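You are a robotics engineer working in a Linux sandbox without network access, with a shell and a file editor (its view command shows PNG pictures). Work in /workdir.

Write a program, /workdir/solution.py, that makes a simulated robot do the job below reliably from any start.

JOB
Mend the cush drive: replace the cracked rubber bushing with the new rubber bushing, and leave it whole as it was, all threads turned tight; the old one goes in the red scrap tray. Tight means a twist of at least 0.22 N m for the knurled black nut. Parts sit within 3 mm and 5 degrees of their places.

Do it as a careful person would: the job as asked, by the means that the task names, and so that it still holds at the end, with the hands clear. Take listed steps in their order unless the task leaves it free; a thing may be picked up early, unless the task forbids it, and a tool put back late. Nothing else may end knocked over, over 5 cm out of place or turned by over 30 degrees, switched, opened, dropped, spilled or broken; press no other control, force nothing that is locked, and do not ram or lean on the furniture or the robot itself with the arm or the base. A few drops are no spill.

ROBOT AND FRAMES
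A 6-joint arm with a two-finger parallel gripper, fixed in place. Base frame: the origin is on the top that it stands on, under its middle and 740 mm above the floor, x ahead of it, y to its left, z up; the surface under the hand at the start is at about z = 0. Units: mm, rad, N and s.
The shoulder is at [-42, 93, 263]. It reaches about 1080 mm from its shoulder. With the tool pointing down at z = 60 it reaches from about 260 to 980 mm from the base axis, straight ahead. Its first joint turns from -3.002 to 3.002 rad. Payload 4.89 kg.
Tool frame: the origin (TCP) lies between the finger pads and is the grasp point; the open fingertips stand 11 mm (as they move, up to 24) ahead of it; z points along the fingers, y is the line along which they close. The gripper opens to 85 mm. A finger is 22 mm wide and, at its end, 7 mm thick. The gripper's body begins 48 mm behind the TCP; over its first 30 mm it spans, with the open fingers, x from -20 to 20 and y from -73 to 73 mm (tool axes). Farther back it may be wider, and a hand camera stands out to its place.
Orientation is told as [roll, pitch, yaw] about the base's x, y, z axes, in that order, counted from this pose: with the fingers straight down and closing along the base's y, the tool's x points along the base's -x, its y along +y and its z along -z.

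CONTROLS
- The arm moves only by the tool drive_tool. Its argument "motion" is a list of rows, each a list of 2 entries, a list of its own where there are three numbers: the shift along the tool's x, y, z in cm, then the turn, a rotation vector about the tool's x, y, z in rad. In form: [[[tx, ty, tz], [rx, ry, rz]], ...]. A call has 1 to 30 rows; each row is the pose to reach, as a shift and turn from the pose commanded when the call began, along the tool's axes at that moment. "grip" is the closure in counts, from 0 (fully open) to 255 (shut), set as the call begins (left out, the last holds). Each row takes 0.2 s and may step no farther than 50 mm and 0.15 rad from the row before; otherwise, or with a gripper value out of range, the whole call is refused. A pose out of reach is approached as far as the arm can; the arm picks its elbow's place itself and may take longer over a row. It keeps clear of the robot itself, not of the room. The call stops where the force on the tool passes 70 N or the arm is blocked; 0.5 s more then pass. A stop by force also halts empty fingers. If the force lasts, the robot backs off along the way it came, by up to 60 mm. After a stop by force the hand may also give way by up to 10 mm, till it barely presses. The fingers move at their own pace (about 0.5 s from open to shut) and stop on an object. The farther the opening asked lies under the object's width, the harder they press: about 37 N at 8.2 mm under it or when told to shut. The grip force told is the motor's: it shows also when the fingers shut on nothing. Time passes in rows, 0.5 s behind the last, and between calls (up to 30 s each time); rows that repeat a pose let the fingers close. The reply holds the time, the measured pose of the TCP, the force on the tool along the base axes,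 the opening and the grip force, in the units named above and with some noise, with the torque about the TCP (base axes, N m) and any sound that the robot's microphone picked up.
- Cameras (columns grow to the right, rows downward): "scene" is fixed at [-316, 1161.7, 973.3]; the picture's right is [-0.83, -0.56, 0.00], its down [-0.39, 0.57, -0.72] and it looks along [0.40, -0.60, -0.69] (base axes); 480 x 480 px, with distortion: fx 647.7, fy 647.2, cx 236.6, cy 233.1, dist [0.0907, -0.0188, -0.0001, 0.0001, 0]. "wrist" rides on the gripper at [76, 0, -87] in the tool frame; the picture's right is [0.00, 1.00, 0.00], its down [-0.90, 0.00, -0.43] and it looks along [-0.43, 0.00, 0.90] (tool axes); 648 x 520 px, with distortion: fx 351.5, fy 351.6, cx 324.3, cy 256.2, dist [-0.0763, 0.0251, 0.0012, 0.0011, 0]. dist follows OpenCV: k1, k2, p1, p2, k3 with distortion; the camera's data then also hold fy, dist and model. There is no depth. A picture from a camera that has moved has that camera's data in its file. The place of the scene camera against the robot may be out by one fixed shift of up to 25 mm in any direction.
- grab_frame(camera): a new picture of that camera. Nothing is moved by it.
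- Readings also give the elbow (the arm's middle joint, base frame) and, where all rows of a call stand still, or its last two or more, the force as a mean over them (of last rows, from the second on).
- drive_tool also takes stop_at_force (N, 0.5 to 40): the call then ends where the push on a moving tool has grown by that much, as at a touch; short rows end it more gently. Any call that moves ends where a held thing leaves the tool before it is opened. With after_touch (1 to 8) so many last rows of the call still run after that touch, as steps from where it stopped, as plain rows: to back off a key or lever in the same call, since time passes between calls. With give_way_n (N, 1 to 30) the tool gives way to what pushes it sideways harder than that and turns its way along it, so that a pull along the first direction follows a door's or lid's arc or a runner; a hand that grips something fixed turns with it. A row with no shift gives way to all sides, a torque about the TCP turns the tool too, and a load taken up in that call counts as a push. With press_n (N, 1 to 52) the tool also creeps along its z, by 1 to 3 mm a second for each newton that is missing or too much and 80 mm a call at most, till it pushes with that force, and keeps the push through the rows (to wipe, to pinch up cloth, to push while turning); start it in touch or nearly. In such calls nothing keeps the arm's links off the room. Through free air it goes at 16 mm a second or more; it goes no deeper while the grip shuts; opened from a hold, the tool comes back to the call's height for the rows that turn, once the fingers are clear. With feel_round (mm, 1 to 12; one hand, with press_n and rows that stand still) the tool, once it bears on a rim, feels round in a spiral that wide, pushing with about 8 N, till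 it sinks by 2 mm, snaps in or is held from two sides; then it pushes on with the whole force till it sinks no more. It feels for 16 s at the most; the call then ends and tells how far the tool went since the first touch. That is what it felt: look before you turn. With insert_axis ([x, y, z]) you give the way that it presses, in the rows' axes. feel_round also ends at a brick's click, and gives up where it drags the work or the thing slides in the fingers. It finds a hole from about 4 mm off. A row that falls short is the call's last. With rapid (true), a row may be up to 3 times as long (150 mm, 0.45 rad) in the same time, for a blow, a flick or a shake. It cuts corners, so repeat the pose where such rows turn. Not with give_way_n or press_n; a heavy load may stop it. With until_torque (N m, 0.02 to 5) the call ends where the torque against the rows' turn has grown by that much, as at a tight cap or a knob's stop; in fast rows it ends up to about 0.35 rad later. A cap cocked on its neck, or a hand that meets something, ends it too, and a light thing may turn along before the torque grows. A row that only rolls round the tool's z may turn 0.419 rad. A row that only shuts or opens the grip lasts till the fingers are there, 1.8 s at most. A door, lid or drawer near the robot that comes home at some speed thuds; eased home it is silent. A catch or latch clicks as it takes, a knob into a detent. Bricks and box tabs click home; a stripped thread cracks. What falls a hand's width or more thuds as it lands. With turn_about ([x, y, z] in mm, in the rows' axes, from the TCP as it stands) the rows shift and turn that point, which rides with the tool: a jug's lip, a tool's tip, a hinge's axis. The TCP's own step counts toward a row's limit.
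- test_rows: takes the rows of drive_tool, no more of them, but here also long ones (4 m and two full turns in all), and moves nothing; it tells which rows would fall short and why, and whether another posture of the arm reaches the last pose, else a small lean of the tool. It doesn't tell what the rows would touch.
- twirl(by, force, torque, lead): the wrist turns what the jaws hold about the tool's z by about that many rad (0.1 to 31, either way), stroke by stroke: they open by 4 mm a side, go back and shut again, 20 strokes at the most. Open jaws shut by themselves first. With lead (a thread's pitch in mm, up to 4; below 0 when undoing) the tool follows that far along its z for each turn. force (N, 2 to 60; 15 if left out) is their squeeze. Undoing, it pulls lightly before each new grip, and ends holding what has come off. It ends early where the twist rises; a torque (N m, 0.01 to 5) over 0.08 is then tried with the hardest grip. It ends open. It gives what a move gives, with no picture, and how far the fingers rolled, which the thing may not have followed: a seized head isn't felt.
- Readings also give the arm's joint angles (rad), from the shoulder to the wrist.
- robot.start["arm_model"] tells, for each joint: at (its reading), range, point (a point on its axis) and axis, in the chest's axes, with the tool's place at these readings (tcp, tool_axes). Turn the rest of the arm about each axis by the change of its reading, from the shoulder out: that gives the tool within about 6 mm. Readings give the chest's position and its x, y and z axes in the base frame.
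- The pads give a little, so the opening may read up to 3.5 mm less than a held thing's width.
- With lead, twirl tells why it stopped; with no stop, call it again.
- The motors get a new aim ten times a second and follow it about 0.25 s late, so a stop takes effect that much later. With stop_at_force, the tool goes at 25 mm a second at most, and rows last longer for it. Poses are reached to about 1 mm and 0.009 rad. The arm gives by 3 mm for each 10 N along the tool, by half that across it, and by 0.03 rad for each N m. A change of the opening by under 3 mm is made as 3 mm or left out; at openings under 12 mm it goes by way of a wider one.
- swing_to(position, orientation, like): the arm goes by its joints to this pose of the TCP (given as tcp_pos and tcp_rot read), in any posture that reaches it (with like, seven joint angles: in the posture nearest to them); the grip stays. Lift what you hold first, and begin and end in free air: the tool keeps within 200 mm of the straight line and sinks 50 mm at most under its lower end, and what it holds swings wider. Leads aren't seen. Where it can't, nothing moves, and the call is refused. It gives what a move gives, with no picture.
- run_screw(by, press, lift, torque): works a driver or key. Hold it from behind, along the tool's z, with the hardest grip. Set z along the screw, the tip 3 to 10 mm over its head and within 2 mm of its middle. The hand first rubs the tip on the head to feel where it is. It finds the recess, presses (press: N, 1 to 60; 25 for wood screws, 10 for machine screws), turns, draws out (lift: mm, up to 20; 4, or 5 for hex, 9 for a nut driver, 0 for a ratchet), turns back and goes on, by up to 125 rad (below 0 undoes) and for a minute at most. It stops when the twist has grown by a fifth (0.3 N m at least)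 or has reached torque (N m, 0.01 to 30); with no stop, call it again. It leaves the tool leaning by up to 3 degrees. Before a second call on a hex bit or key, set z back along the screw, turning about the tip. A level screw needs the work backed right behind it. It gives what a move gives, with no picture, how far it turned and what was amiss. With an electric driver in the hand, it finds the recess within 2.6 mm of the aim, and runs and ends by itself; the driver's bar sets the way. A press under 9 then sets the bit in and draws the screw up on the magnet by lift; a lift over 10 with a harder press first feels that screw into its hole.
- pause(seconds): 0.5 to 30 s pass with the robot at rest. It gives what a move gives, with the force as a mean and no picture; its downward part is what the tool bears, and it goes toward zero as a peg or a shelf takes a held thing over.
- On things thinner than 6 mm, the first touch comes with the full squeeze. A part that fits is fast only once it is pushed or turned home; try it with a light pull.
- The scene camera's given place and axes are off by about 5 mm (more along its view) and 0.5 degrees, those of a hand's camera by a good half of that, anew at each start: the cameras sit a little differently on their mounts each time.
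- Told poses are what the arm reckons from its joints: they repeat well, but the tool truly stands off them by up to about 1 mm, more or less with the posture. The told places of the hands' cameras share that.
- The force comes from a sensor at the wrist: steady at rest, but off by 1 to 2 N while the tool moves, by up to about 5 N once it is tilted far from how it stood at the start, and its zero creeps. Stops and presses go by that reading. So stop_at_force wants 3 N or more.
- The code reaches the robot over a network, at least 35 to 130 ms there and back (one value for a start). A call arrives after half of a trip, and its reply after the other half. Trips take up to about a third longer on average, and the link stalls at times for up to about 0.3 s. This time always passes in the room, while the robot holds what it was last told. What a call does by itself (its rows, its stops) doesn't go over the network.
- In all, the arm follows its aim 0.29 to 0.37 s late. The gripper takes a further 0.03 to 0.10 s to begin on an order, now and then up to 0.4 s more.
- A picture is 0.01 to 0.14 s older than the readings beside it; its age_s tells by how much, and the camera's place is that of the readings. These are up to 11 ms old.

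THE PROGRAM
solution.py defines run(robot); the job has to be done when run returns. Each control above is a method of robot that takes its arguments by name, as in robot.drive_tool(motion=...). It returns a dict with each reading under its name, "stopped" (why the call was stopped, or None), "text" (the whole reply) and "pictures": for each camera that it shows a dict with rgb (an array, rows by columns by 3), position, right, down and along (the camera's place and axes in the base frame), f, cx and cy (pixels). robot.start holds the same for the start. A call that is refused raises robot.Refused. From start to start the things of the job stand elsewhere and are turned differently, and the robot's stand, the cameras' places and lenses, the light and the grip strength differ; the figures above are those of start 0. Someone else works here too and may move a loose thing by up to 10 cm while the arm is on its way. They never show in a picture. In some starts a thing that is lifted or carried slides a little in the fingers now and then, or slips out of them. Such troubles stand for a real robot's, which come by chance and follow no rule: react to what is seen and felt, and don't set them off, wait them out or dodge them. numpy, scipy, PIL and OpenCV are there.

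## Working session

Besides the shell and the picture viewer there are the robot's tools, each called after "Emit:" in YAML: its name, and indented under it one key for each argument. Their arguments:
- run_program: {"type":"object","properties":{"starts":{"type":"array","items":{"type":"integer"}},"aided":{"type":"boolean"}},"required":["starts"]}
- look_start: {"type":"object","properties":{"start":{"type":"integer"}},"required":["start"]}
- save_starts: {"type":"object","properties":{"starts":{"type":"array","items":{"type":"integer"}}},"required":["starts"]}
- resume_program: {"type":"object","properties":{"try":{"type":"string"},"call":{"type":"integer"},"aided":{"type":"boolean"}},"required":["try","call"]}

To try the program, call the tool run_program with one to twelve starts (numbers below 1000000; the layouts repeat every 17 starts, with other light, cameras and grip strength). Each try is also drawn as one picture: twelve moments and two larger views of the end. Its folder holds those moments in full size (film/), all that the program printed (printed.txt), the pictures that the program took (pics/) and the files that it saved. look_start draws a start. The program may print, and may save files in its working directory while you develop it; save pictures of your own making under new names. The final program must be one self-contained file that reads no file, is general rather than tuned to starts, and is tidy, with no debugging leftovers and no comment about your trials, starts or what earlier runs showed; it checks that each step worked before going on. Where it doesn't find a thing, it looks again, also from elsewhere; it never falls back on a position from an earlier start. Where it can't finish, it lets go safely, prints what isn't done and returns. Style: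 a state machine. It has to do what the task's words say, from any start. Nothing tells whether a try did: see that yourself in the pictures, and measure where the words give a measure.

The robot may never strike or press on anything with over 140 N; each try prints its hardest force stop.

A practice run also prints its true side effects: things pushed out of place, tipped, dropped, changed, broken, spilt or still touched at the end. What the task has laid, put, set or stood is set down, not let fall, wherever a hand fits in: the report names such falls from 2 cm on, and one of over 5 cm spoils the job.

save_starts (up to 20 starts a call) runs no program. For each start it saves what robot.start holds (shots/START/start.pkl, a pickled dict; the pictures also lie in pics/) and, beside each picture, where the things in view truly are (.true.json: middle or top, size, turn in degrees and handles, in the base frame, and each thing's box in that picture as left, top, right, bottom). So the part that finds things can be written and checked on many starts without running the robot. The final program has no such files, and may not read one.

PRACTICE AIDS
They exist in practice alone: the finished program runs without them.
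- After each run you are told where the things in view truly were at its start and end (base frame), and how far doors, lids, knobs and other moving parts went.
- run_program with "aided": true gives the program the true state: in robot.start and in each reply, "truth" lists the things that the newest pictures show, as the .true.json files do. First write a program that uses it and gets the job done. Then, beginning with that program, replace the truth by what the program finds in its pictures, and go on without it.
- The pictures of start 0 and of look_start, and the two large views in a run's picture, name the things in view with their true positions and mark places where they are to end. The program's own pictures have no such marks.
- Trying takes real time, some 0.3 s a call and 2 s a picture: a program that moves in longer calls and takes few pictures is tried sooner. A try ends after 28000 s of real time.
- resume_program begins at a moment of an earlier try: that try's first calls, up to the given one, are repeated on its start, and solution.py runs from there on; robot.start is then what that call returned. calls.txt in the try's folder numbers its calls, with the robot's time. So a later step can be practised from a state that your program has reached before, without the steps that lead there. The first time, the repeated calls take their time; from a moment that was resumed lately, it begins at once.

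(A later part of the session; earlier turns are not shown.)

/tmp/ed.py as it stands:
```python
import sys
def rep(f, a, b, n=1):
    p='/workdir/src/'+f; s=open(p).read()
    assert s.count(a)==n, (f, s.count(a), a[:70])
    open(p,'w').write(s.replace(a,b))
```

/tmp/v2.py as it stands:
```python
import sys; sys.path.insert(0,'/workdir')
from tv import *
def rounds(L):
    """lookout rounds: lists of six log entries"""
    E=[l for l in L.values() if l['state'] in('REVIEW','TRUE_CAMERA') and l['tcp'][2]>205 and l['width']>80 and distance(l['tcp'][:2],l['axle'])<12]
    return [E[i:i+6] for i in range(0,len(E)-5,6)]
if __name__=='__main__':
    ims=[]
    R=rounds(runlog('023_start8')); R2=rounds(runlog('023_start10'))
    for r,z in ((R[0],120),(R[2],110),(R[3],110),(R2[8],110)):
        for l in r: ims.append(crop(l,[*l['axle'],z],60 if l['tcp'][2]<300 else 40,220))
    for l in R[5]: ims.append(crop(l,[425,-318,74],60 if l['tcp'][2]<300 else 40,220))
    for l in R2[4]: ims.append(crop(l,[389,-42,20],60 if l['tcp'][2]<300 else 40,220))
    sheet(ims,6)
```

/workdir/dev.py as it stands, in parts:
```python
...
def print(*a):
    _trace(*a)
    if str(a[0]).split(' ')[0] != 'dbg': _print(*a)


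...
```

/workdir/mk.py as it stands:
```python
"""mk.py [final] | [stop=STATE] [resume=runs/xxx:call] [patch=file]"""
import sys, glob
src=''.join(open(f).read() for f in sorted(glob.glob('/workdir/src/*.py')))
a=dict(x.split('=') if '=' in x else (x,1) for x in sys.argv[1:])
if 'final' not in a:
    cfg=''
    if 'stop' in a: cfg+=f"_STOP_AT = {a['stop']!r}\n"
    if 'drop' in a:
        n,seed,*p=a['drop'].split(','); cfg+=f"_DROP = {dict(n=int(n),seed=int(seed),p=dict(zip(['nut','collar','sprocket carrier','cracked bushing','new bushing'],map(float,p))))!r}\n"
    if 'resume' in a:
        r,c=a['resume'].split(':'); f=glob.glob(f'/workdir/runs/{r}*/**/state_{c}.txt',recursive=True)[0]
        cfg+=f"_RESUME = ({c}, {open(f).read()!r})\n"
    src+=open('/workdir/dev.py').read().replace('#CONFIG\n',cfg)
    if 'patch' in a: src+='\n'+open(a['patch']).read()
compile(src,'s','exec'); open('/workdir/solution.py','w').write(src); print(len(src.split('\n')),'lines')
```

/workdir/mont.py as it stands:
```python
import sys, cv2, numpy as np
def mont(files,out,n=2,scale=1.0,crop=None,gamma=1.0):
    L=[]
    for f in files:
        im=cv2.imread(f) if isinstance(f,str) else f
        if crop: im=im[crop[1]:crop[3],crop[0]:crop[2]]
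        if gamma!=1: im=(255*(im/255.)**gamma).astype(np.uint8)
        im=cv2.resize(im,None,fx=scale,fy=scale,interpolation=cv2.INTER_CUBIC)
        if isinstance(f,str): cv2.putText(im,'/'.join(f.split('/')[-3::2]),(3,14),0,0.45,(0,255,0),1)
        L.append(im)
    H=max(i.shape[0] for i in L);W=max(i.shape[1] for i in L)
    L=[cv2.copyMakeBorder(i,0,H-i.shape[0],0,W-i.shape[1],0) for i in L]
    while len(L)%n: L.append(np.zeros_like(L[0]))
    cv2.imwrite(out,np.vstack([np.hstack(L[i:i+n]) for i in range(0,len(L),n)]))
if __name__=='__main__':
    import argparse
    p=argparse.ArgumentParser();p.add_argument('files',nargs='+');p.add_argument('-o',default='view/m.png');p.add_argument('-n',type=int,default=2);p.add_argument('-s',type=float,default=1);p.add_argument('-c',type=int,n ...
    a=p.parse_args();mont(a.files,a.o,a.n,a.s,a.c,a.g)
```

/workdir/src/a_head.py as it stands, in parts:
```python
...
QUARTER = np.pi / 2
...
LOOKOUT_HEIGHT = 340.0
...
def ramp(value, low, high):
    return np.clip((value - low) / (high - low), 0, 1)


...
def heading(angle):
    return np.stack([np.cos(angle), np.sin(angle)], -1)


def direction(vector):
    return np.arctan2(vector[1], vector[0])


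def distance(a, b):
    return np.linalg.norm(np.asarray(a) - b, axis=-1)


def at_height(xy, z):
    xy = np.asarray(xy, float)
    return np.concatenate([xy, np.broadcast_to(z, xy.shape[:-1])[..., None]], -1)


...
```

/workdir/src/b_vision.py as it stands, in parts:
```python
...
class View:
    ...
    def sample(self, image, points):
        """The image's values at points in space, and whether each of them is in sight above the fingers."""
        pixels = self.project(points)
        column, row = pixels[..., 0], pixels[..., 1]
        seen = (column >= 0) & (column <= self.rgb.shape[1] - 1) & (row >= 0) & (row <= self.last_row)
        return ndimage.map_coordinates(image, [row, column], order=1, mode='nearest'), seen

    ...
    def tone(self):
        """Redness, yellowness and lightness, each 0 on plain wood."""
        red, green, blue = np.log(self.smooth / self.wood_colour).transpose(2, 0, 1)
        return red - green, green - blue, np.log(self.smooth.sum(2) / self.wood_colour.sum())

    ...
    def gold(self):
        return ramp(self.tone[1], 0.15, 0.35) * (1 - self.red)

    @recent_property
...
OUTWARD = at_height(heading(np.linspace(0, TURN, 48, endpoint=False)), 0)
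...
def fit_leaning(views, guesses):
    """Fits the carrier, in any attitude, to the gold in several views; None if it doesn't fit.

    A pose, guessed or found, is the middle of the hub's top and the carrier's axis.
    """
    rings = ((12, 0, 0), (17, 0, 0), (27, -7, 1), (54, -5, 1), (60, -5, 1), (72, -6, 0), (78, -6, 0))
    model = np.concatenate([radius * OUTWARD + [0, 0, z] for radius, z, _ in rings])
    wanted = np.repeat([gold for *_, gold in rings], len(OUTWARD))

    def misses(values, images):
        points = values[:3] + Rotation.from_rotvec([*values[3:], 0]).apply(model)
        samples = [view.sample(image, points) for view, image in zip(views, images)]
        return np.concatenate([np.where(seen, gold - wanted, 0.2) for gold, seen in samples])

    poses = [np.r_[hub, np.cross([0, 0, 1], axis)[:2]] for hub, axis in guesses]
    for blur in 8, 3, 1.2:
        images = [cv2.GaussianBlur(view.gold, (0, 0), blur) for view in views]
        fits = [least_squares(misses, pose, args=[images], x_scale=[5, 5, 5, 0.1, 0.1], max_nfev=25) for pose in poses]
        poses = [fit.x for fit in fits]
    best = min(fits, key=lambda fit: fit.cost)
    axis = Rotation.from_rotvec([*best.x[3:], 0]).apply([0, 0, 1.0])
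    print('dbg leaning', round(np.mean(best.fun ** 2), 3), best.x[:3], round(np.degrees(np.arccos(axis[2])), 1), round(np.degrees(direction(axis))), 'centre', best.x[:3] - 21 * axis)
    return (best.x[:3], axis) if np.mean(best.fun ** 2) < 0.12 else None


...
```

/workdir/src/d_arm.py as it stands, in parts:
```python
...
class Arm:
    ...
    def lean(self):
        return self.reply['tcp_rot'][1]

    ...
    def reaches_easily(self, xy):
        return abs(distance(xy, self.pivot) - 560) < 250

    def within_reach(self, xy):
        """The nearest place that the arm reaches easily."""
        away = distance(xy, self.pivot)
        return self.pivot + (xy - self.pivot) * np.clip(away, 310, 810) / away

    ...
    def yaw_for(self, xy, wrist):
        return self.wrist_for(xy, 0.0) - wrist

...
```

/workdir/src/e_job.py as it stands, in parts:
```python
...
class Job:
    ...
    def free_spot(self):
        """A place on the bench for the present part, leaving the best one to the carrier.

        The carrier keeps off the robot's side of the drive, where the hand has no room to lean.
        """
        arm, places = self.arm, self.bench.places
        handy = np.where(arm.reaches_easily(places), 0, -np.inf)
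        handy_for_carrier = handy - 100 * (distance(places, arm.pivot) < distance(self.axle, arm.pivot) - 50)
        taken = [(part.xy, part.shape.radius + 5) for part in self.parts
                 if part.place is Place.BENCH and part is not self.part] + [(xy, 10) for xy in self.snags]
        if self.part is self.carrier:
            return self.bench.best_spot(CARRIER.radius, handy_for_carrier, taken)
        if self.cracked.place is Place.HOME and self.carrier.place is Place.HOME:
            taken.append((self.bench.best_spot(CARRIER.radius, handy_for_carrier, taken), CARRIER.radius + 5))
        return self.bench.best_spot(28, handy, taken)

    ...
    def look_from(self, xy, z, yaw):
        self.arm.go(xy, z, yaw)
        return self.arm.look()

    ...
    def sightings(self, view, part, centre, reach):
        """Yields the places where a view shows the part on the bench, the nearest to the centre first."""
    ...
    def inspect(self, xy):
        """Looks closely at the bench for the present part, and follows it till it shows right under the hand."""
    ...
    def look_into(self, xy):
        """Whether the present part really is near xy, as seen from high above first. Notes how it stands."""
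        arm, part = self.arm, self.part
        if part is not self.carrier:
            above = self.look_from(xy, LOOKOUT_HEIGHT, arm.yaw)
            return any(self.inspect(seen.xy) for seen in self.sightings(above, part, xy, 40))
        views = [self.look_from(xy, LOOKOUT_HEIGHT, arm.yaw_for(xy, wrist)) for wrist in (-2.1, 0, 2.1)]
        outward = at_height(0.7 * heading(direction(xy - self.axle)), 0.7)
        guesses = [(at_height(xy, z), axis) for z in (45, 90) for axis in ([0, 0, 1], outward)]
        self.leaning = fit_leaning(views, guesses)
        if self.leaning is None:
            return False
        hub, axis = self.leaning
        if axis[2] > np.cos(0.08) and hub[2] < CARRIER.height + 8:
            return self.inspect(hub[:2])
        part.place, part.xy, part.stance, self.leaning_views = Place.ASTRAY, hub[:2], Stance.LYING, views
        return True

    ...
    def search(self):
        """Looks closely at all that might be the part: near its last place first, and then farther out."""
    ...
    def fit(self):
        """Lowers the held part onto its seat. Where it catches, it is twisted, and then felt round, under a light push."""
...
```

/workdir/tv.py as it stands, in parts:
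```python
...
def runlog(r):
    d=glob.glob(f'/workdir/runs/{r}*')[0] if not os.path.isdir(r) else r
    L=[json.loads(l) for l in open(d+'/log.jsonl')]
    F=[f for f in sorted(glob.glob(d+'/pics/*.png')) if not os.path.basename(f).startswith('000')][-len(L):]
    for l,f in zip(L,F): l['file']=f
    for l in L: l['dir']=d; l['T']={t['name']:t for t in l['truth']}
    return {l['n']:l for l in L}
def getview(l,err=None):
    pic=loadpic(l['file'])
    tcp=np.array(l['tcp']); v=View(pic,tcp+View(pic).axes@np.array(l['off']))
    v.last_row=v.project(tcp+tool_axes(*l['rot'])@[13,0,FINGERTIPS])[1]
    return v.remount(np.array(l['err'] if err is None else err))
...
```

View /workdir/view/a.png

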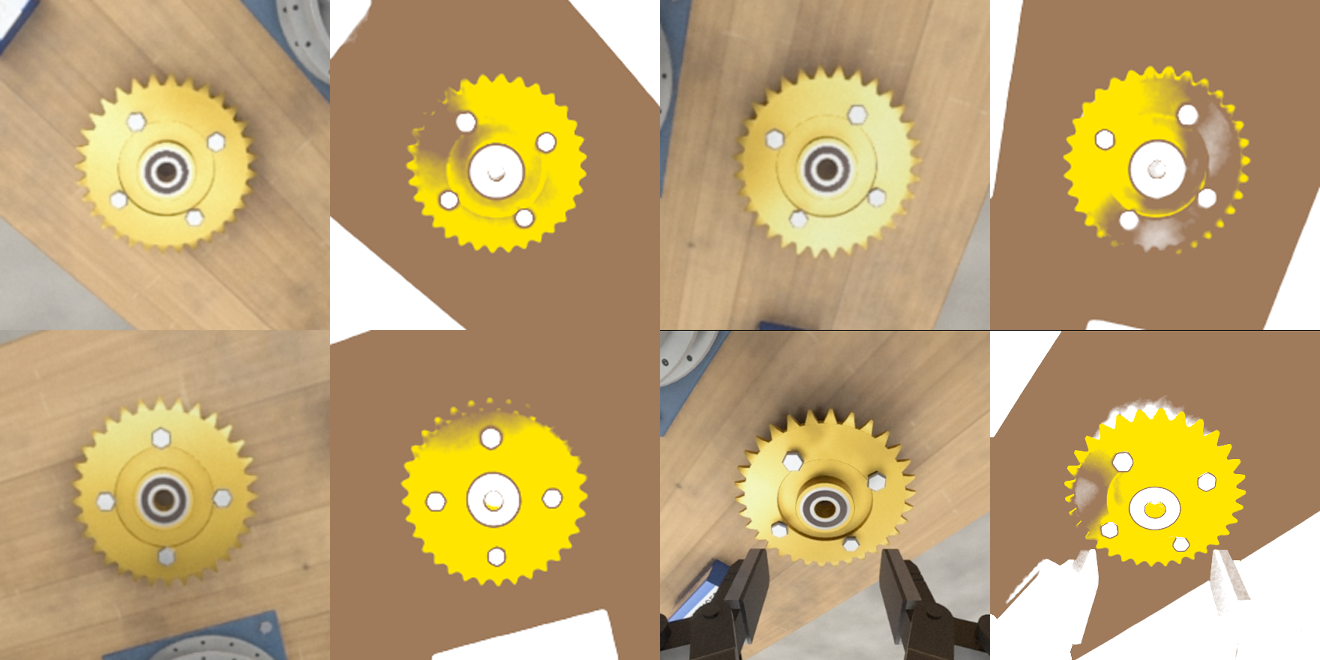

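```bash
cd /workdir && cat > /tmp/a2.py <<'E'
exec(open('/workdir/tv.py').read())
import sys
rng=np.random.default_rng(0)
G=[];W=[];A=[]
for r in sorted(glob.glob('runs/034*')+glob.glob('runs/024*')):
    try: L=runlog(r)
    except Exception as e: print(r,e); continue
    ls=[l for l in L.values() if l['cam']=='wrist' and 'gold sprocket carrier' in l['T'] and l['T']['gold sprocket carrier']['tilt']<2 and l['width']>60]
    g=[];
    for i in rng.choice(len(ls),min(14,len(ls)),replace=False):
        l=ls[i]; v=getview(l); c=np.array(l['T']['gold sprocket carrier']['centre'])
        P=np.concatenate([c+[0,0,16]+r_*OUTWARD for r_ in (54,57,60)])
        t=np.array([v.sample(ch,P)[0] for ch in v.tone]).T; s=v.sample(v.tone[0],P)[1]
        g.append(t[s])
        T=np.array(v.tone)[:,:int(v.last_row):9,::9].reshape(3,-1).T; A.append(T)
    g=np.concatenate(g); G.append(g)
    h=g[:,1]-1.38*g[:,0]
    print(r,'yel pct',np.percentile(g[:,1],[1,5,20,50]),'hue',np.percentile(h,[1,5,20,50]))
G=np.concatenate(G);A=np.concatenate(A)
im=np.zeros((700,700,3),np.float32)
for D,ch in ((A,1),(G,2)):
    H,_,_=np.histogram2d(-D[:,1],D[:,0],bins=700,range=[[-1.2,1.2],[-1.2,1.2]]); H=cv2.GaussianBlur(H,(0,0),1); im[...,ch]=np.log1p(H*8)/5
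im=(np.clip(im,0,1)*255).astype(np.uint8)
for k in np.arange(-1,1.1,.2):
    p=int((k+1.2)/2.4*700); cv2.line(im,(p,0),(p,700),(90,40,40),1); cv2.line(im,(0,p),(700,p),(90,40,40),1)
cv2.imwrite('view/a.png',im)
E
python3 /tmp/a2.py
```

```text
runs/024_start18 yel pct [-0.21  0.21  0.59  0.67] hue [0.02 0.28 0.61 0.69]
runs/024_start19 yel pct [0.22 0.45 0.57 0.65] hue [0.3  0.49 0.62 0.67]
runs/024_start20 yel pct [0.19 0.39 0.56 0.64] hue [0.2  0.49 0.63 0.66]
runs/024_start21 yel pct [0.3  0.47 0.61 0.67] hue [0.36 0.5  0.64 0.69]
runs/024_start22 yel pct [-0.36 -0.16  0.    0.53] hue [-0.07 -0.04  0.    0.61]
runs/024_start23 yel pct [0.01 0.36 0.47 0.61] hue [0.12 0.38 0.58 0.64]
runs/024_start24 yel pct [0.25 0.44 0.57 0.68] hue [0.3  0.48 0.64 0.7 ]
runs/024_start25 yel pct [0.24 0.4  0.53 0.64] hue [0.33 0.46 0.63 0.67]
runs/034_start17 yel pct [-0.    0.1   0.22  0.6 ] hue [0.16 0.35 0.44 0.62]
runs/034_start18 yel pct [-0.07  0.38  0.6   0.67] hue [0.06 0.41 0.63 0.69]
runs/034_start19 yel pct [0.22 0.42 0.57 0.65] hue [0.28 0.45 0.61 0.67]
runs/034_start21 yel pct [0.2  0.46 0.57 0.65] hue [0.29 0.5  0.63 0.69]
runs/034_start22 yel pct [0.02 0.31 0.47 0.66] hue [0.08 0.39 0.57 0.68]
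runs/034_start23 yel pct [0.11 0.39 0.56 0.64] hue [0.22 0.43 0.59 0.66]
runs/034_start26 yel pct [0.01 0.3  0.57 0.65] hue [0.07 0.36 0.59 0.68]
runs/034_start27 yel pct [0.1  0.32 0.53 0.67] hue [0.15 0.47 0.58 0.67]
runs/034_start28 yel pct [-0.01  0.05  0.17  0.46] hue [0.31 0.36 0.44 0.55]
runs/034_start29 yel pct [-0.07  0.23  0.42  0.62] hue [0.05 0.28 0.55 0.65]
```

View /workdir/view/a.png

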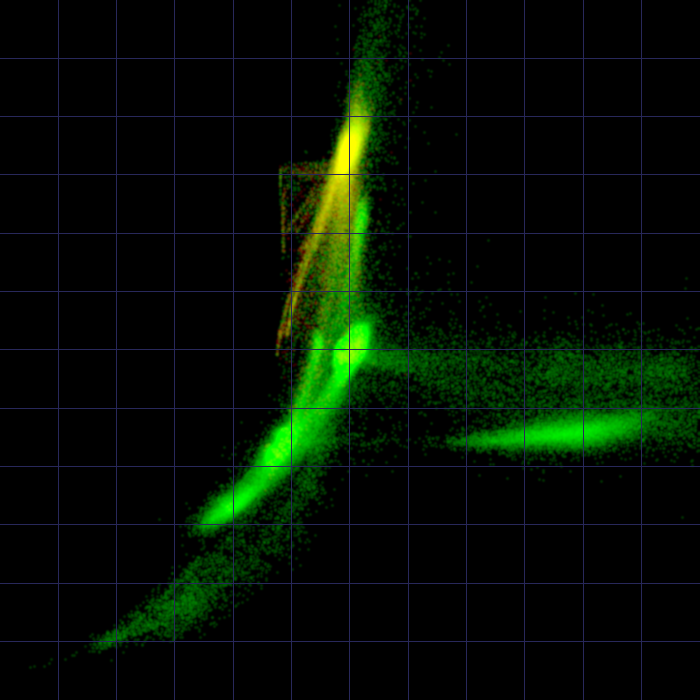

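```bash
cd /workdir && cat > /tmp/a3.py <<'E'
import glob,re,json,os,sys,numpy as np
pre=sys.argv[1:] or ['0']
for d in sorted(sum([glob.glob(f'/workdir/runs/{p}*') for p in pre],[])):
    f=d+'/trace.txt'
    if not os.path.exists(f): continue
    T=open(f).read().split('\n')
    ax=[l for l in T if l.startswith('axle')]
    if not ax: continue
    ax=np.array(json.loads(re.search(r'\[.*?\]',ax[0]).group()))
    for i,l in enumerate(T):
        if 'slipped out' in l and 'rig' not in T[i-1] and 'RIG' not in T[i-2]:
            m=re.search(r'p(\[.*?\])',T[i-1])
            if not m: continue
            p=np.array(json.loads(m.group(1)))
            nx=[x for x in T[i:i+60] if 'PIC (' in x]
            o=''
            if nx:
                c,yaw,tilt=eval(nx[min(5,len(nx)-1)].split('PIC ')[1].split(') (')[0].rstrip(')')+')'); c=np.array(c)
                o=f'-> r{np.linalg.norm(c[:2]-ax):.0f} z{c[2]:.0f} tilt{tilt} moved{np.linalg.norm(c[:2]-p[:2]):.0f}'
            print(os.path.basename(d),l.split(':')[0],f'r{np.linalg.norm(p[:2]-ax):.0f} tcpz{p[2]:.0f}',o)
E
python3 /tmp/a3.py
```

```text
018_start11 PARK r0 tcpz240 -> r0 z133 tilt0 moved0
018_start12 PARK r200 tcpz216 -> r516 z21 tilt0 moved336
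018_start13 PARK r181 tcpz240 -> r43 z61 tilt0 moved193
018_start13 TAKE_OUT r42 tcpz113 -> r43 z61 tilt0 moved1
018_start13 SCRAP r166 tcpz247 -> r43 z61 tilt0 moved209
018_start9 FIT r196 tcpz204 -> r1 z162 tilt0 moved196
023_start10 FIT (nut) r160 tcpz174 -> r260 z7 tilt180 moved146
023_start8 TAKE_OUT (collar) r0 tcpz151 -> r1 z108 tilt0 moved1
023_start8 PARK (sprocket carrier) r199 tcpz206 -> r160 z21 tilt0 moved40
023_start8 SCRAP (cracked bushing) r42 tcpz130 -> r40 z74 tilt48 moved6
024_start21 PARK (collar) r179 tcpz73 -> r282 z9 tilt0 moved113
024_start21 FIT (sprocket carrier) r198 tcpz206 -> r202 z21 tilt0 moved4
024_start24 PARK (sprocket carrier) r179 tcpz206 
024_start24 FIT (new bushing) r120 tcpz184 
024_start25 SCRAP (cracked bushing) r43 tcpz130 -> r43 z61 tilt0 moved0
034_start17 PARK (sprocket carrier) r57 tcpz180 -> r77 z54 tilt59 moved21
034_start18 PARK (nut) r156 tcpz69 -> r155 z7 tilt0 moved1
034_start26 PARK (sprocket carrier) r48 tcpz180 -> r24 z112 tilt54 moved25
034_start26 PARK (sprocket carrier) r129 tcpz126 -> r150 z21 tilt0 moved21
034_start27 PARK (collar) r68 tcpz139 -> r2457 z-727 tilt90 moved2457
```

```bash
cd /workdir && cat > /tmp/e1.py <<'E'
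from ed import rep
rep('b_vision.py','''        return ramp(self.tone[1], 0.15, 0.35) * (1 - self.red)
''','''        """Yellower than any mix of wood and grey, which holds in a glare too."""
        return ramp(self.tone[1] - 1.4 * self.tone[0], 0.19, 0.33) * (1 - self.red)
''')
rep('b_vision.py','''    print('dbg leaning', round(np.mean(best.fun ** 2), 3), best''','''    misfit = np.mean(best.fun.reshape(len(views), -1) ** 2, 1).max()
    print('dbg leaning', round(misfit, 3), round(np.mean(best.fun ** 2), 3), best''')
rep('b_vision.py','''if np.mean(best.fun ** 2) < 0.12 else None''','''if misfit < 0.16 else None''')
E
cd /tmp && python3 e1.py && cd /workdir && cat > /tmp/a4.py <<'E'
exec(open('/workdir/tv.py').read())
import sys
for r in sorted(glob.glob('runs/034*')+glob.glob('runs/033*')):
    L=runlog(r); ls=[l for l in L.values() if l['state']=='SEARCH' and l['part']=='sprocket carrier' and l['tcp'][2]>330]
    seen=set()
    for a,b,c in zip(ls,ls[1:],ls[2:]):
        if distance(a['tcp'],np.array(b['tcp']))<3 and distance(a['tcp'],np.array(c['tcp']))<3:
            t=a['T'].get('gold sprocket carrier'); xy=np.array(a['tcp'][:2])
            key=tuple(np.round(xy/20))
            if key in seen: continue
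            seen.add(key)
            axle=np.array(a['axle'])
            print(r[5:],a['n'],t and (t['centre'],t['tilt']),'r',round(distance(xy,axle)),end=' ')
            views=[getview(l) for l in (a,b,c)]
            outward = at_height(0.7 * heading(direction(xy - axle)), 0.7)
            guesses = [(at_height(xy, z), axis) for z in (45, 90, 125) for axis in ([0, 0, 1], outward)]
            fit_leaning(views,guesses)
E
python3 /tmp/a4.py
```

```text
033_start20 146 ([666.0, -457.0, 44.0], 180) r 191 dbg leaning 0.277 0.269 [ 667.65 -461.36   43.41] 18.0 -49 centre [ 663.41 -456.44   23.44]
033_start20 153 ([666.0, -457.0, 44.0], 180) r 213 dbg leaning 0.339 0.3 [ 699.9  -195.6     9.44] 100.9 29 centre [ 681.83 -205.53   13.41]
033_start20 207 ([666.0, -457.0, 44.0], 180) r 181 dbg leaning 0.272 0.265 [ 665.72 -447.56   40.58] 20.1 73 centre [ 663.61 -454.47   20.87]
034_start17 130 ([162.0, 677.0, 54.0], 59) r 96 dbg leaning 0.128 0.071 [162.98 694.07  63.78] 60.5 89 centre [162.78 675.79  53.44]
034_start17 217 ([162.0, 677.0, 54.0], 59) r 97 dbg leaning 0.131 0.072 [162.86 694.21  62.59] 60.2 90 centre [162.74 675.99  52.16]
034_start18 129 ([458.0, -313.0, 48.0], 52) r 108 dbg leaning 0.079 0.037 [ 441.99 -312.76   58.94] 52.3 180 centre [ 458.61 -312.77   46.11]
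034_start18 169 ([399.0, -487.0, 21.0], 0) r 204 dbg leaning 0.001 0.001 [ 399.47 -486.75   39.73] 0.5 -115 centre [ 399.54 -486.6    18.73]
034_start19 130 ([360.0, -539.0, 42.0], 46) r 101 dbg leaning 0.048 0.031 [ 351.73 -550.33   56.59] 47.0 -130 centre [ 361.64 -538.61   42.26]
034_start19 171 ([204.0, -592.0, 21.0], 0) r 224 dbg leaning 0.0 0.0 [ 204.42 -592.79   39.88] 0.2 -50 centre [ 204.37 -592.73   18.88]
034_start21 131 ([707.0, -450.0, 21.0], 0) r 214 dbg leaning 0.001 0.0 [ 707.17 -450.13   40.53] 1.4 -100 centre [ 707.26 -449.6    19.54]
034_start22 128 ([600.0, -168.0, 111.0], 52) r 15 dbg leaning 0.328 0.323 [ 649.99 -129.39  130.07] 68.6 7 centre [ 630.57 -131.74  122.41]
034_start22 135 ([600.0, -168.0, 111.0], 52) r 66 dbg leaning 0.331 0.318 [ 565.75 -127.17  140.99] 60.3 159 centre [ 582.8  -133.67  130.59]
034_start22 142 ([600.0, -168.0, 111.0], 52) r 76 dbg leaning 0.339 0.303 [ 633.77 -214.96   65.78] 77.9 -89 centre [ 633.43 -194.43   61.38]
034_start22 149 ([600.0, -168.0, 111.0], 52) r 40 dbg leaning 0.076 0.053 [ 600.73 -183.11  123.55] 53.3 -88 centre [ 600.24 -166.29  110.99]
034_start22 190 ([568.0, -342.0, 21.0], 0) r 184 dbg leaning 0.0 0.0 [ 568.8  -341.56   38.95] 0.6 79 centre [ 568.75 -341.78   17.95]
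034_start23 133 ([576.0, -470.0, 21.0], 0) r 144 dbg leaning 0.0 0.0 [ 576.68 -469.96   39.81] 0.8 149 centre [ 576.94 -470.11   18.82]
034_start26 149 ([517.0, -332.0, 112.0], 54) r 18 dbg leaning 0.127 0.079 [ 504.23 -343.34  123.44] 56.0 -135 centre [ 516.45 -330.94  111.7 ]
034_start26 188 ([425.0, -419.0, 21.0], 0) r 153 dbg leaning 0.0 0.0 [ 424.54 -419.05   40.31] 0.8 59 centre [ 424.4  -419.29   19.31]
034_start28 130 ([482.0, 181.0, 26.0], 6) r 149 dbg leaning 0.0 0.0 [483.25 182.68  44.44] 7.8 58 centre [481.72 180.28  23.64]
034_start28 171 ([619.0, 296.0, 21.0], 0) r 192 dbg leaning 0.001 0.0 [618.31 295.95  39.14] 1.2 13 centre [617.88 295.84  18.15]
034_start28 213 ([865.0, 89.0, 21.0], 0) r 249 dbg leaning 0.001 0.0 [865.35  88.79  39.99] 1.4 -20 centre [864.86  88.97  18.99]
034_start28 248 ([941.0, 89.0, 21.0], 0) r 271 dbg leaning 0.366 0.312 [ 574.21 -166.62   56.72] 78.4 -91 centre [ 574.65 -146.06   52.49]
034_start29 132 ([637.0, -479.0, 21.0], 180) r 163 dbg leaning 0.275 0.272 [ 640.97 -472.37   23.69] 19.4 50 centre [ 636.47 -477.71    3.88]
034_start29 139 ([637.0, -479.0, 21.0], 180) r 227 dbg leaning 0.334 0.307 [ 295.17 -454.32   72.18] 89.3 -167 centre [ 315.67 -449.77   71.94]
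034_start29 161 ([637.0, -479.0, 21.0], 180) r 186 dbg leaning 0.3 0.29 [ 314.19 -427.07   44.8 ] 79.3 42 centre [ 298.81 -440.81   40.89]
034_start29 178 ([637.0, -479.0, 21.0], 180) r 172 dbg leaning 0.305 0.296 [ 307.57 -415.97   42.82] 79.9 12 centre [ 287.35 -420.27   39.15]
034_start29 190 ([637.0, -479.0, 21.0], 180) r 309 dbg leaning 0.429 0.322 [ 262.82 -533.54 -160.46] 73.7 -151 centre [ 280.49 -523.84 -166.37]
034_start29 253 ([637.0, -479.0, 21.0], 180) r 187 dbg leaning 0.276 0.272 [ 631.37 -472.06   21.64] 18.5 130 centre [ 635.67 -477.15    1.73]
```

```bash
cd /workdir && cat > /tmp/e2.py <<'E'
from ed import rep
rep('b_vision.py','''if misfit < 0.16 else None''','''if misfit < 0.2 else None''')
rep('b_vision.py','''        poses = [fit.x for fit in fits]
    best = min(fits, key=lambda fit: fit.cost)
''','''        fits.sort(key=lambda fit: fit.cost)
        poses = [fit.x for fit in fits[:4]]
    best = fits[0]
''')
rep('e_job.py','''        views = [self.look_from(xy, LOOKOUT_HEIGHT, arm.yaw_for(xy, wrist)) for wrist in (-2.1, 0, 2.1)]
        outward = at_height(0.7 * heading(direction(xy - self.axle)), 0.7)
        guesses = [(at_height(xy, z), axis) for z in (45, 90) for axis in ([0, 0, 1], outward)]
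        self.leaning = fit_leaning(views, guesses)
''','''        views = [self.look_from(above, LOOKOUT_HEIGHT, arm.yaw_for(above, wrist)) for wrist in (-2.1, 0, 2.1)]
        axes = [[0, 0, 1], *at_height(0.7 * heading(self.drive_yaw + QUARTER * np.arange(4)), 0.7)]
        self.leaning = fit_leaning(views, [(at_height(xy, z), axis) for z in (45, 85, 125) for axis in axes])
''')
rep('e_job.py','''        if part is not self.carrier:
            above = self.look_from(xy, LOOKOUT_HEIGHT, arm.yaw)
            return any(self.inspect(seen.xy) for seen in self.sightings(above, part, xy, 40))
''','''        above = arm.within_reach(xy)
        if part is not self.carrier:
            view = self.look_from(above, LOOKOUT_HEIGHT, arm.yaw)
            return any(self.inspect(seen.xy) for seen in self.sightings(view, part, xy, 40))
''')
rep('e_job.py','''        The carrier keeps off the robot's side of the drive, where the hand has no room to lean.
''','''        The carrier goes to the left or right of the drive, where the hand has the most room to lean.
''')
rep('e_job.py','''        handy_for_carrier = handy - 100 * (distance(places, arm.pivot) < distance(self.axle, arm.pivot) - 50)
''','''        beyond = (places - self.axle) @ heading(direction(self.axle - arm.pivot))
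        handy_for_carrier = handy - 100 * (abs(beyond) > 0.6 * distance(places, self.axle))
''')
rep('d_arm.py','''abs(distance(xy, self.pivot) - 560) < 250''','''abs(distance(xy, self.pivot) - 555) < 225''')
E
cd /tmp && python3 e2.py && cd /workdir && sed -i 's/guesses = \[(at_height(xy, z), axis) for z in (45, 90, 125) for axis in (\[0, 0, 1\], outward)\]/guesses=[(at_height(xy,z),ax) for z in (45,85,125) for ax in [[0,0,1],*at_height(0.7*heading(a["yaw"]+QUARTER*np.arange(4)),0.7)]]; import time; t0=time.time()/; s/fit_leaning(views,guesses)/fit_leaning(views,guesses); print(round(time.time()-t0,1),end=" ")/' /tmp/a4.py && sed -i "s/runs\/034\*'/runs\/034*2[26]'/; s/+glob.glob('runs\/033\*')//" /tmp/a4.py && python3 /tmp/a4.py; cat /tmp/spots.py | head -40
```

```text
034_start22 128 ([600.0, -168.0, 111.0], 52) r 15 dbg leaning 0.341 0.327 [ 640.15 -125.78  142.06] 53.3 7 centre [ 623.43 -127.76  129.5 ]
0.7 034_start22 135 ([600.0, -168.0, 111.0], 52) r 66 dbg leaning 0.335 0.303 [ 583.79 -129.91  144.27] 72.3 89 centre [ 583.41 -149.92  137.9 ]
0.8 034_start22 142 ([600.0, -168.0, 111.0], 52) r 76 dbg leaning 0.057 0.04 [ 600.38 -182.97  123.53] 54.0 -89 centre [ 599.97 -165.99  111.18]
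0.8 034_start22 149 ([600.0, -168.0, 111.0], 52) r 40 dbg leaning 0.076 0.053 [ 600.73 -183.12  123.53] 53.3 -88 centre [ 600.25 -166.29  110.97]
0.7 034_start22 190 ([568.0, -342.0, 21.0], 0) r 184 dbg leaning 0.0 0.0 [ 568.8  -341.52   38.83] 1.1 59 centre [ 568.59 -341.89   17.83]
0.7 034_start26 149 ([517.0, -332.0, 112.0], 54) r 18 dbg leaning 0.127 0.079 [ 504.24 -343.33  123.53] 56.0 -135 centre [ 516.47 -330.93  111.79]
0.6 034_start26 188 ([425.0, -419.0, 21.0], 0) r 153 dbg leaning 0.0 0.0 [ 424.54 -419.06   40.41] 0.7 46 centre [ 424.36 -419.24   19.41]
0.7 import sys; sys.path.insert(0,'/workdir'); sys.path.insert(0,'/tmp')
from tv import *
from v2 import rounds
import types
for d in sorted(glob.glob('runs/024_*')+glob.glob('runs/023_*')):
    L=runlog(d); R=rounds(L); l=R[1][0]; ax=np.array(l['axle']); V=[getview(x,l['err']) for x in R[0]]
    j=Job.__new__(Job); j.arm=Arm.__new__(Arm); j.arm.pivot=np.array([60.,0]); j.axle=ax; j.snags=[]
    j.nut,j.collar,j.carrier,j.cracked,j.new=j.parts=[Part('n',NUT),Part('c',COLLAR),Part('k',CARRIER),Part('x',BUSHING),Part('b',BUSHING,Place.LOST)]
    j.take_stock(V); T={k:v for x in R[0] for k,v in x['T'].items()}; yaw=np.radians(T['gold sprocket carrier']['yaw']); A=np.array([heading(yaw),heading(yaw+QUARTER)])
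    out=[]
    for p in j.parts[:3]:
        j.moves=[(p,Place.BENCH)]; p.xy=j.free_spot(); p.place=Place.BENCH; out.append((A@(p.xy-ax)).round().astype(int).tolist())
    print(d,'robot',(A@(j.arm.pivot-ax)).round(),'new',(A@(T['new rubber bushing']['centre'][:2]-ax)).round() if 'new rubber bushing' in T else None,out)
```

```bash
cd /workdir && sed -i 's/guesses=\[(at_height(xy,z),ax)/guesses=[(at_height(xy,z)+40*np.array(ax),ax)/; s/for z in (45,85,125)/for z in (10,50,95)/; s/runs\/034\*2\[26\]/runs\/034*/' /tmp/a4.py && python3 /tmp/a4.py | cut -c1-130; python3 /tmp/spots.py
```

```text
034_start17 130 ([162.0, 677.0, 54.0], 59) r 96 dbg leaning 0.128 0.071 [162.95 694.07  63.84] 60.5 89 centre [162.77 675.79  53.5
0.7 034_start17 217 ([162.0, 677.0, 54.0], 59) r 97 dbg leaning 0.131 0.072 [162.86 694.21  62.45] 60.2 90 centre [162.73 676.    
0.7 034_start18 129 ([458.0, -313.0, 48.0], 52) r 108 dbg leaning 0.079 0.037 [ 441.99 -312.76   58.94] 52.3 180 centre [ 458.61 -
0.7 034_start18 169 ([399.0, -487.0, 21.0], 0) r 204 dbg leaning 0.001 0.001 [ 399.48 -486.74   39.63] 0.5 -125 centre [ 399.58 -4
0.8 034_start19 130 ([360.0, -539.0, 42.0], 46) r 101 dbg leaning 0.048 0.031 [ 351.72 -550.33   56.47] 47.0 -130 centre [ 361.64 
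0.7 034_start19 171 ([204.0, -592.0, 21.0], 0) r 224 dbg leaning 0.0 0.0 [ 204.45 -592.78   39.97] 0.5 -10 centre [ 204.27 -592.75
0.8 034_start21 131 ([707.0, -450.0, 21.0], 0) r 214 dbg leaning 0.001 0.0 [ 707.18 -450.14   40.51] 1.7 -96 centre [ 707.24 -449.
0.8 034_start22 128 ([600.0, -168.0, 111.0], 52) r 15 dbg leaning 0.104 0.075 [ 600.32 -183.57  122.81] 53.4 -89 centre [ 599.91 -
0.9 034_start22 135 ([600.0, -168.0, 111.0], 52) r 66 dbg leaning 0.331 0.314 [ 573.31 -127.89  142.57] 71.1 143 centre [ 589.27 -
0.9 034_start22 142 ([600.0, -168.0, 111.0], 52) r 76 dbg leaning 0.283 0.238 [ 597.88 -183.99   98.22] 73.7 86 centre [ 596.51 -2
0.7 034_start22 149 ([600.0, -168.0, 111.0], 52) r 40 dbg leaning 0.076 0.053 [ 600.73 -183.11  123.55] 53.3 -88 centre [ 600.24 -
0.7 034_start22 190 ([568.0, -342.0, 21.0], 0) r 184 dbg leaning 0.0 0.0 [ 568.81 -341.55   38.91] 0.8 78 centre [ 568.75 -341.82 
1.2 034_start23 133 ([576.0, -470.0, 21.0], 0) r 144 dbg leaning 0.0 0.0 [ 576.7  -469.99   39.82] 0.6 163 centre [ 576.9  -470.05
0.7 034_start26 149 ([517.0, -332.0, 112.0], 54) r 18 dbg leaning 0.127 0.079 [ 504.23 -343.34  123.45] 56.0 -135 centre [ 516.46 
0.7 034_start26 188 ([425.0, -419.0, 21.0], 0) r 153 dbg leaning 0.0 0.0 [ 424.54 -419.06   40.34] 0.8 45 centre [ 424.35 -419.25 
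0.8 034_start28 130 ([482.0, 181.0, 26.0], 6) r 149 dbg leaning 0.0 0.0 [483.28 182.7   44.57] 8.0 57 centre [481.7  180.23  23.78
0.6 034_start28 171 ([619.0, 296.0, 21.0], 0) r 192 dbg leaning 0.001 0.0 [618.31 295.95  39.13] 1.1 19 centre [617.93 295.82  18.
0.7 034_start28 213 ([865.0, 89.0, 21.0], 0) r 249 dbg leaning 0.001 0.0 [865.35  88.79  39.92] 1.4 -16 centre [864.85  88.93  18.
0.8 034_start28 248 ([941.0, 89.0, 21.0], 0) r 271 dbg leaning 0.312 0.296 [ 541.97 -139.08   43.56] 74.8 97 centre [ 544.43 -159.
0.7 034_start29 132 ([637.0, -479.0, 21.0], 180) r 163 dbg leaning 0.28 0.271 [ 629.98 -471.89   21.69] 21.7 135 centre [ 635.43 -
0.7 034_start29 139 ([637.0, -479.0, 21.0], 180) r 227 dbg leaning 0.315 0.293 [ 317.31 -426.91   41.7 ] 73.4 35 centre [ 300.87 -
0.7 034_start29 161 ([637.0, -479.0, 21.0], 180) r 186 dbg leaning 0.3 0.29 [ 314.17 -427.03   43.76] 79.1 42 centre [ 298.85 -440
0.7 034_start29 178 ([637.0, -479.0, 21.0], 180) r 172 dbg leaning 0.343 0.297 [ 294.68 -432.15    8.64] 100.8 -150 centre [ 312.4
0.7 034_start29 190 ([637.0, -479.0, 21.0], 180) r 309 dbg leaning 0.059 0.046 [ 348.21 -203.09  120.34] 106.1 -75 centre [ 342.91
0.6 034_start29 253 ([637.0, -479.0, 21.0], 180) r 187 dbg leaning 0.277 0.272 [ 640.79 -473.3    21.1 ] 14.3 49 centre [ 637.37 -
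0.7 
runs/023_start10 robot [540. -54.] new [-293.   67.] [[-156, -28], [-156, 68], [44, -196]]
runs/023_start8 robot [508.   2.] new [114. 117.] [[-156, 3], [-150, -99], [-31, -195]]
runs/024_start18 robot [-557. -113.] new [114.  80.] [[-156, 14], [136, -141], [0, -198]]
runs/024_start19 robot [-558.   87.] new [ -79. -108.] [[-156, -20], [-153, 79], [42, -195]]
runs/024_start20 robot [-556. -112.] new [ -32. -158.] [[-158, 0], [-150, 99], [91, -192]]
runs/024_start21 robot [558.  53.] new [-108. -116.] [[-153, -28], [-153, 68], [0, -198]]
runs/024_start22 robot [-540.  144.] new [-137.    6.] [[108, 124], [-156, -76], [48, -196]]
runs/024_start23 robot [558.   3.] new [102. 104.] [[-153, -23], [-153, 74], [-20, -195]]
runs/024_start24 robot [508.   3.] new [-116.  -31.] [[107, -147], [-198, 6], [-34, -198]]
runs/024_start25 robot [508.   3.] new [114. 118.] [[-156, -14], [-153, 85], [-25, -195]]
```

```bash
cd /workdir && cat > /tmp/e3.py <<'E'
from ed import rep
rep('b_vision.py','''if misfit < 0.2 else None''','''if misfit < 0.2 and axis[2] > 0.4 else None''')
rep('e_job.py','''        axes = [[0, 0, 1], *at_height(0.7 * heading(self.drive_yaw + QUARTER * np.arange(4)), 0.7)]
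        self.leaning = fit_leaning(views, [(at_height(xy, z), axis) for z in (45, 85, 125) for axis in axes])
''','''        axes = np.vstack([[0, 0, 1], at_height(0.7 * heading(self.drive_yaw + QUARTER * np.arange(4)), 0.7)])
        self.leaning = fit_leaning(views, [(at_height(xy, z) + 40 * axis, axis) for z in (10, 50, 95) for axis in axes])
''')
E
cd /tmp && python3 e3.py && cd /workdir && python3 mk.py && rm -rf runs/02[5-9]* runs/03[0-2]* && df -h . | tail -1
```

```text
1636 lines
/dev/vda        252G  2.8G   79G   4% /
```

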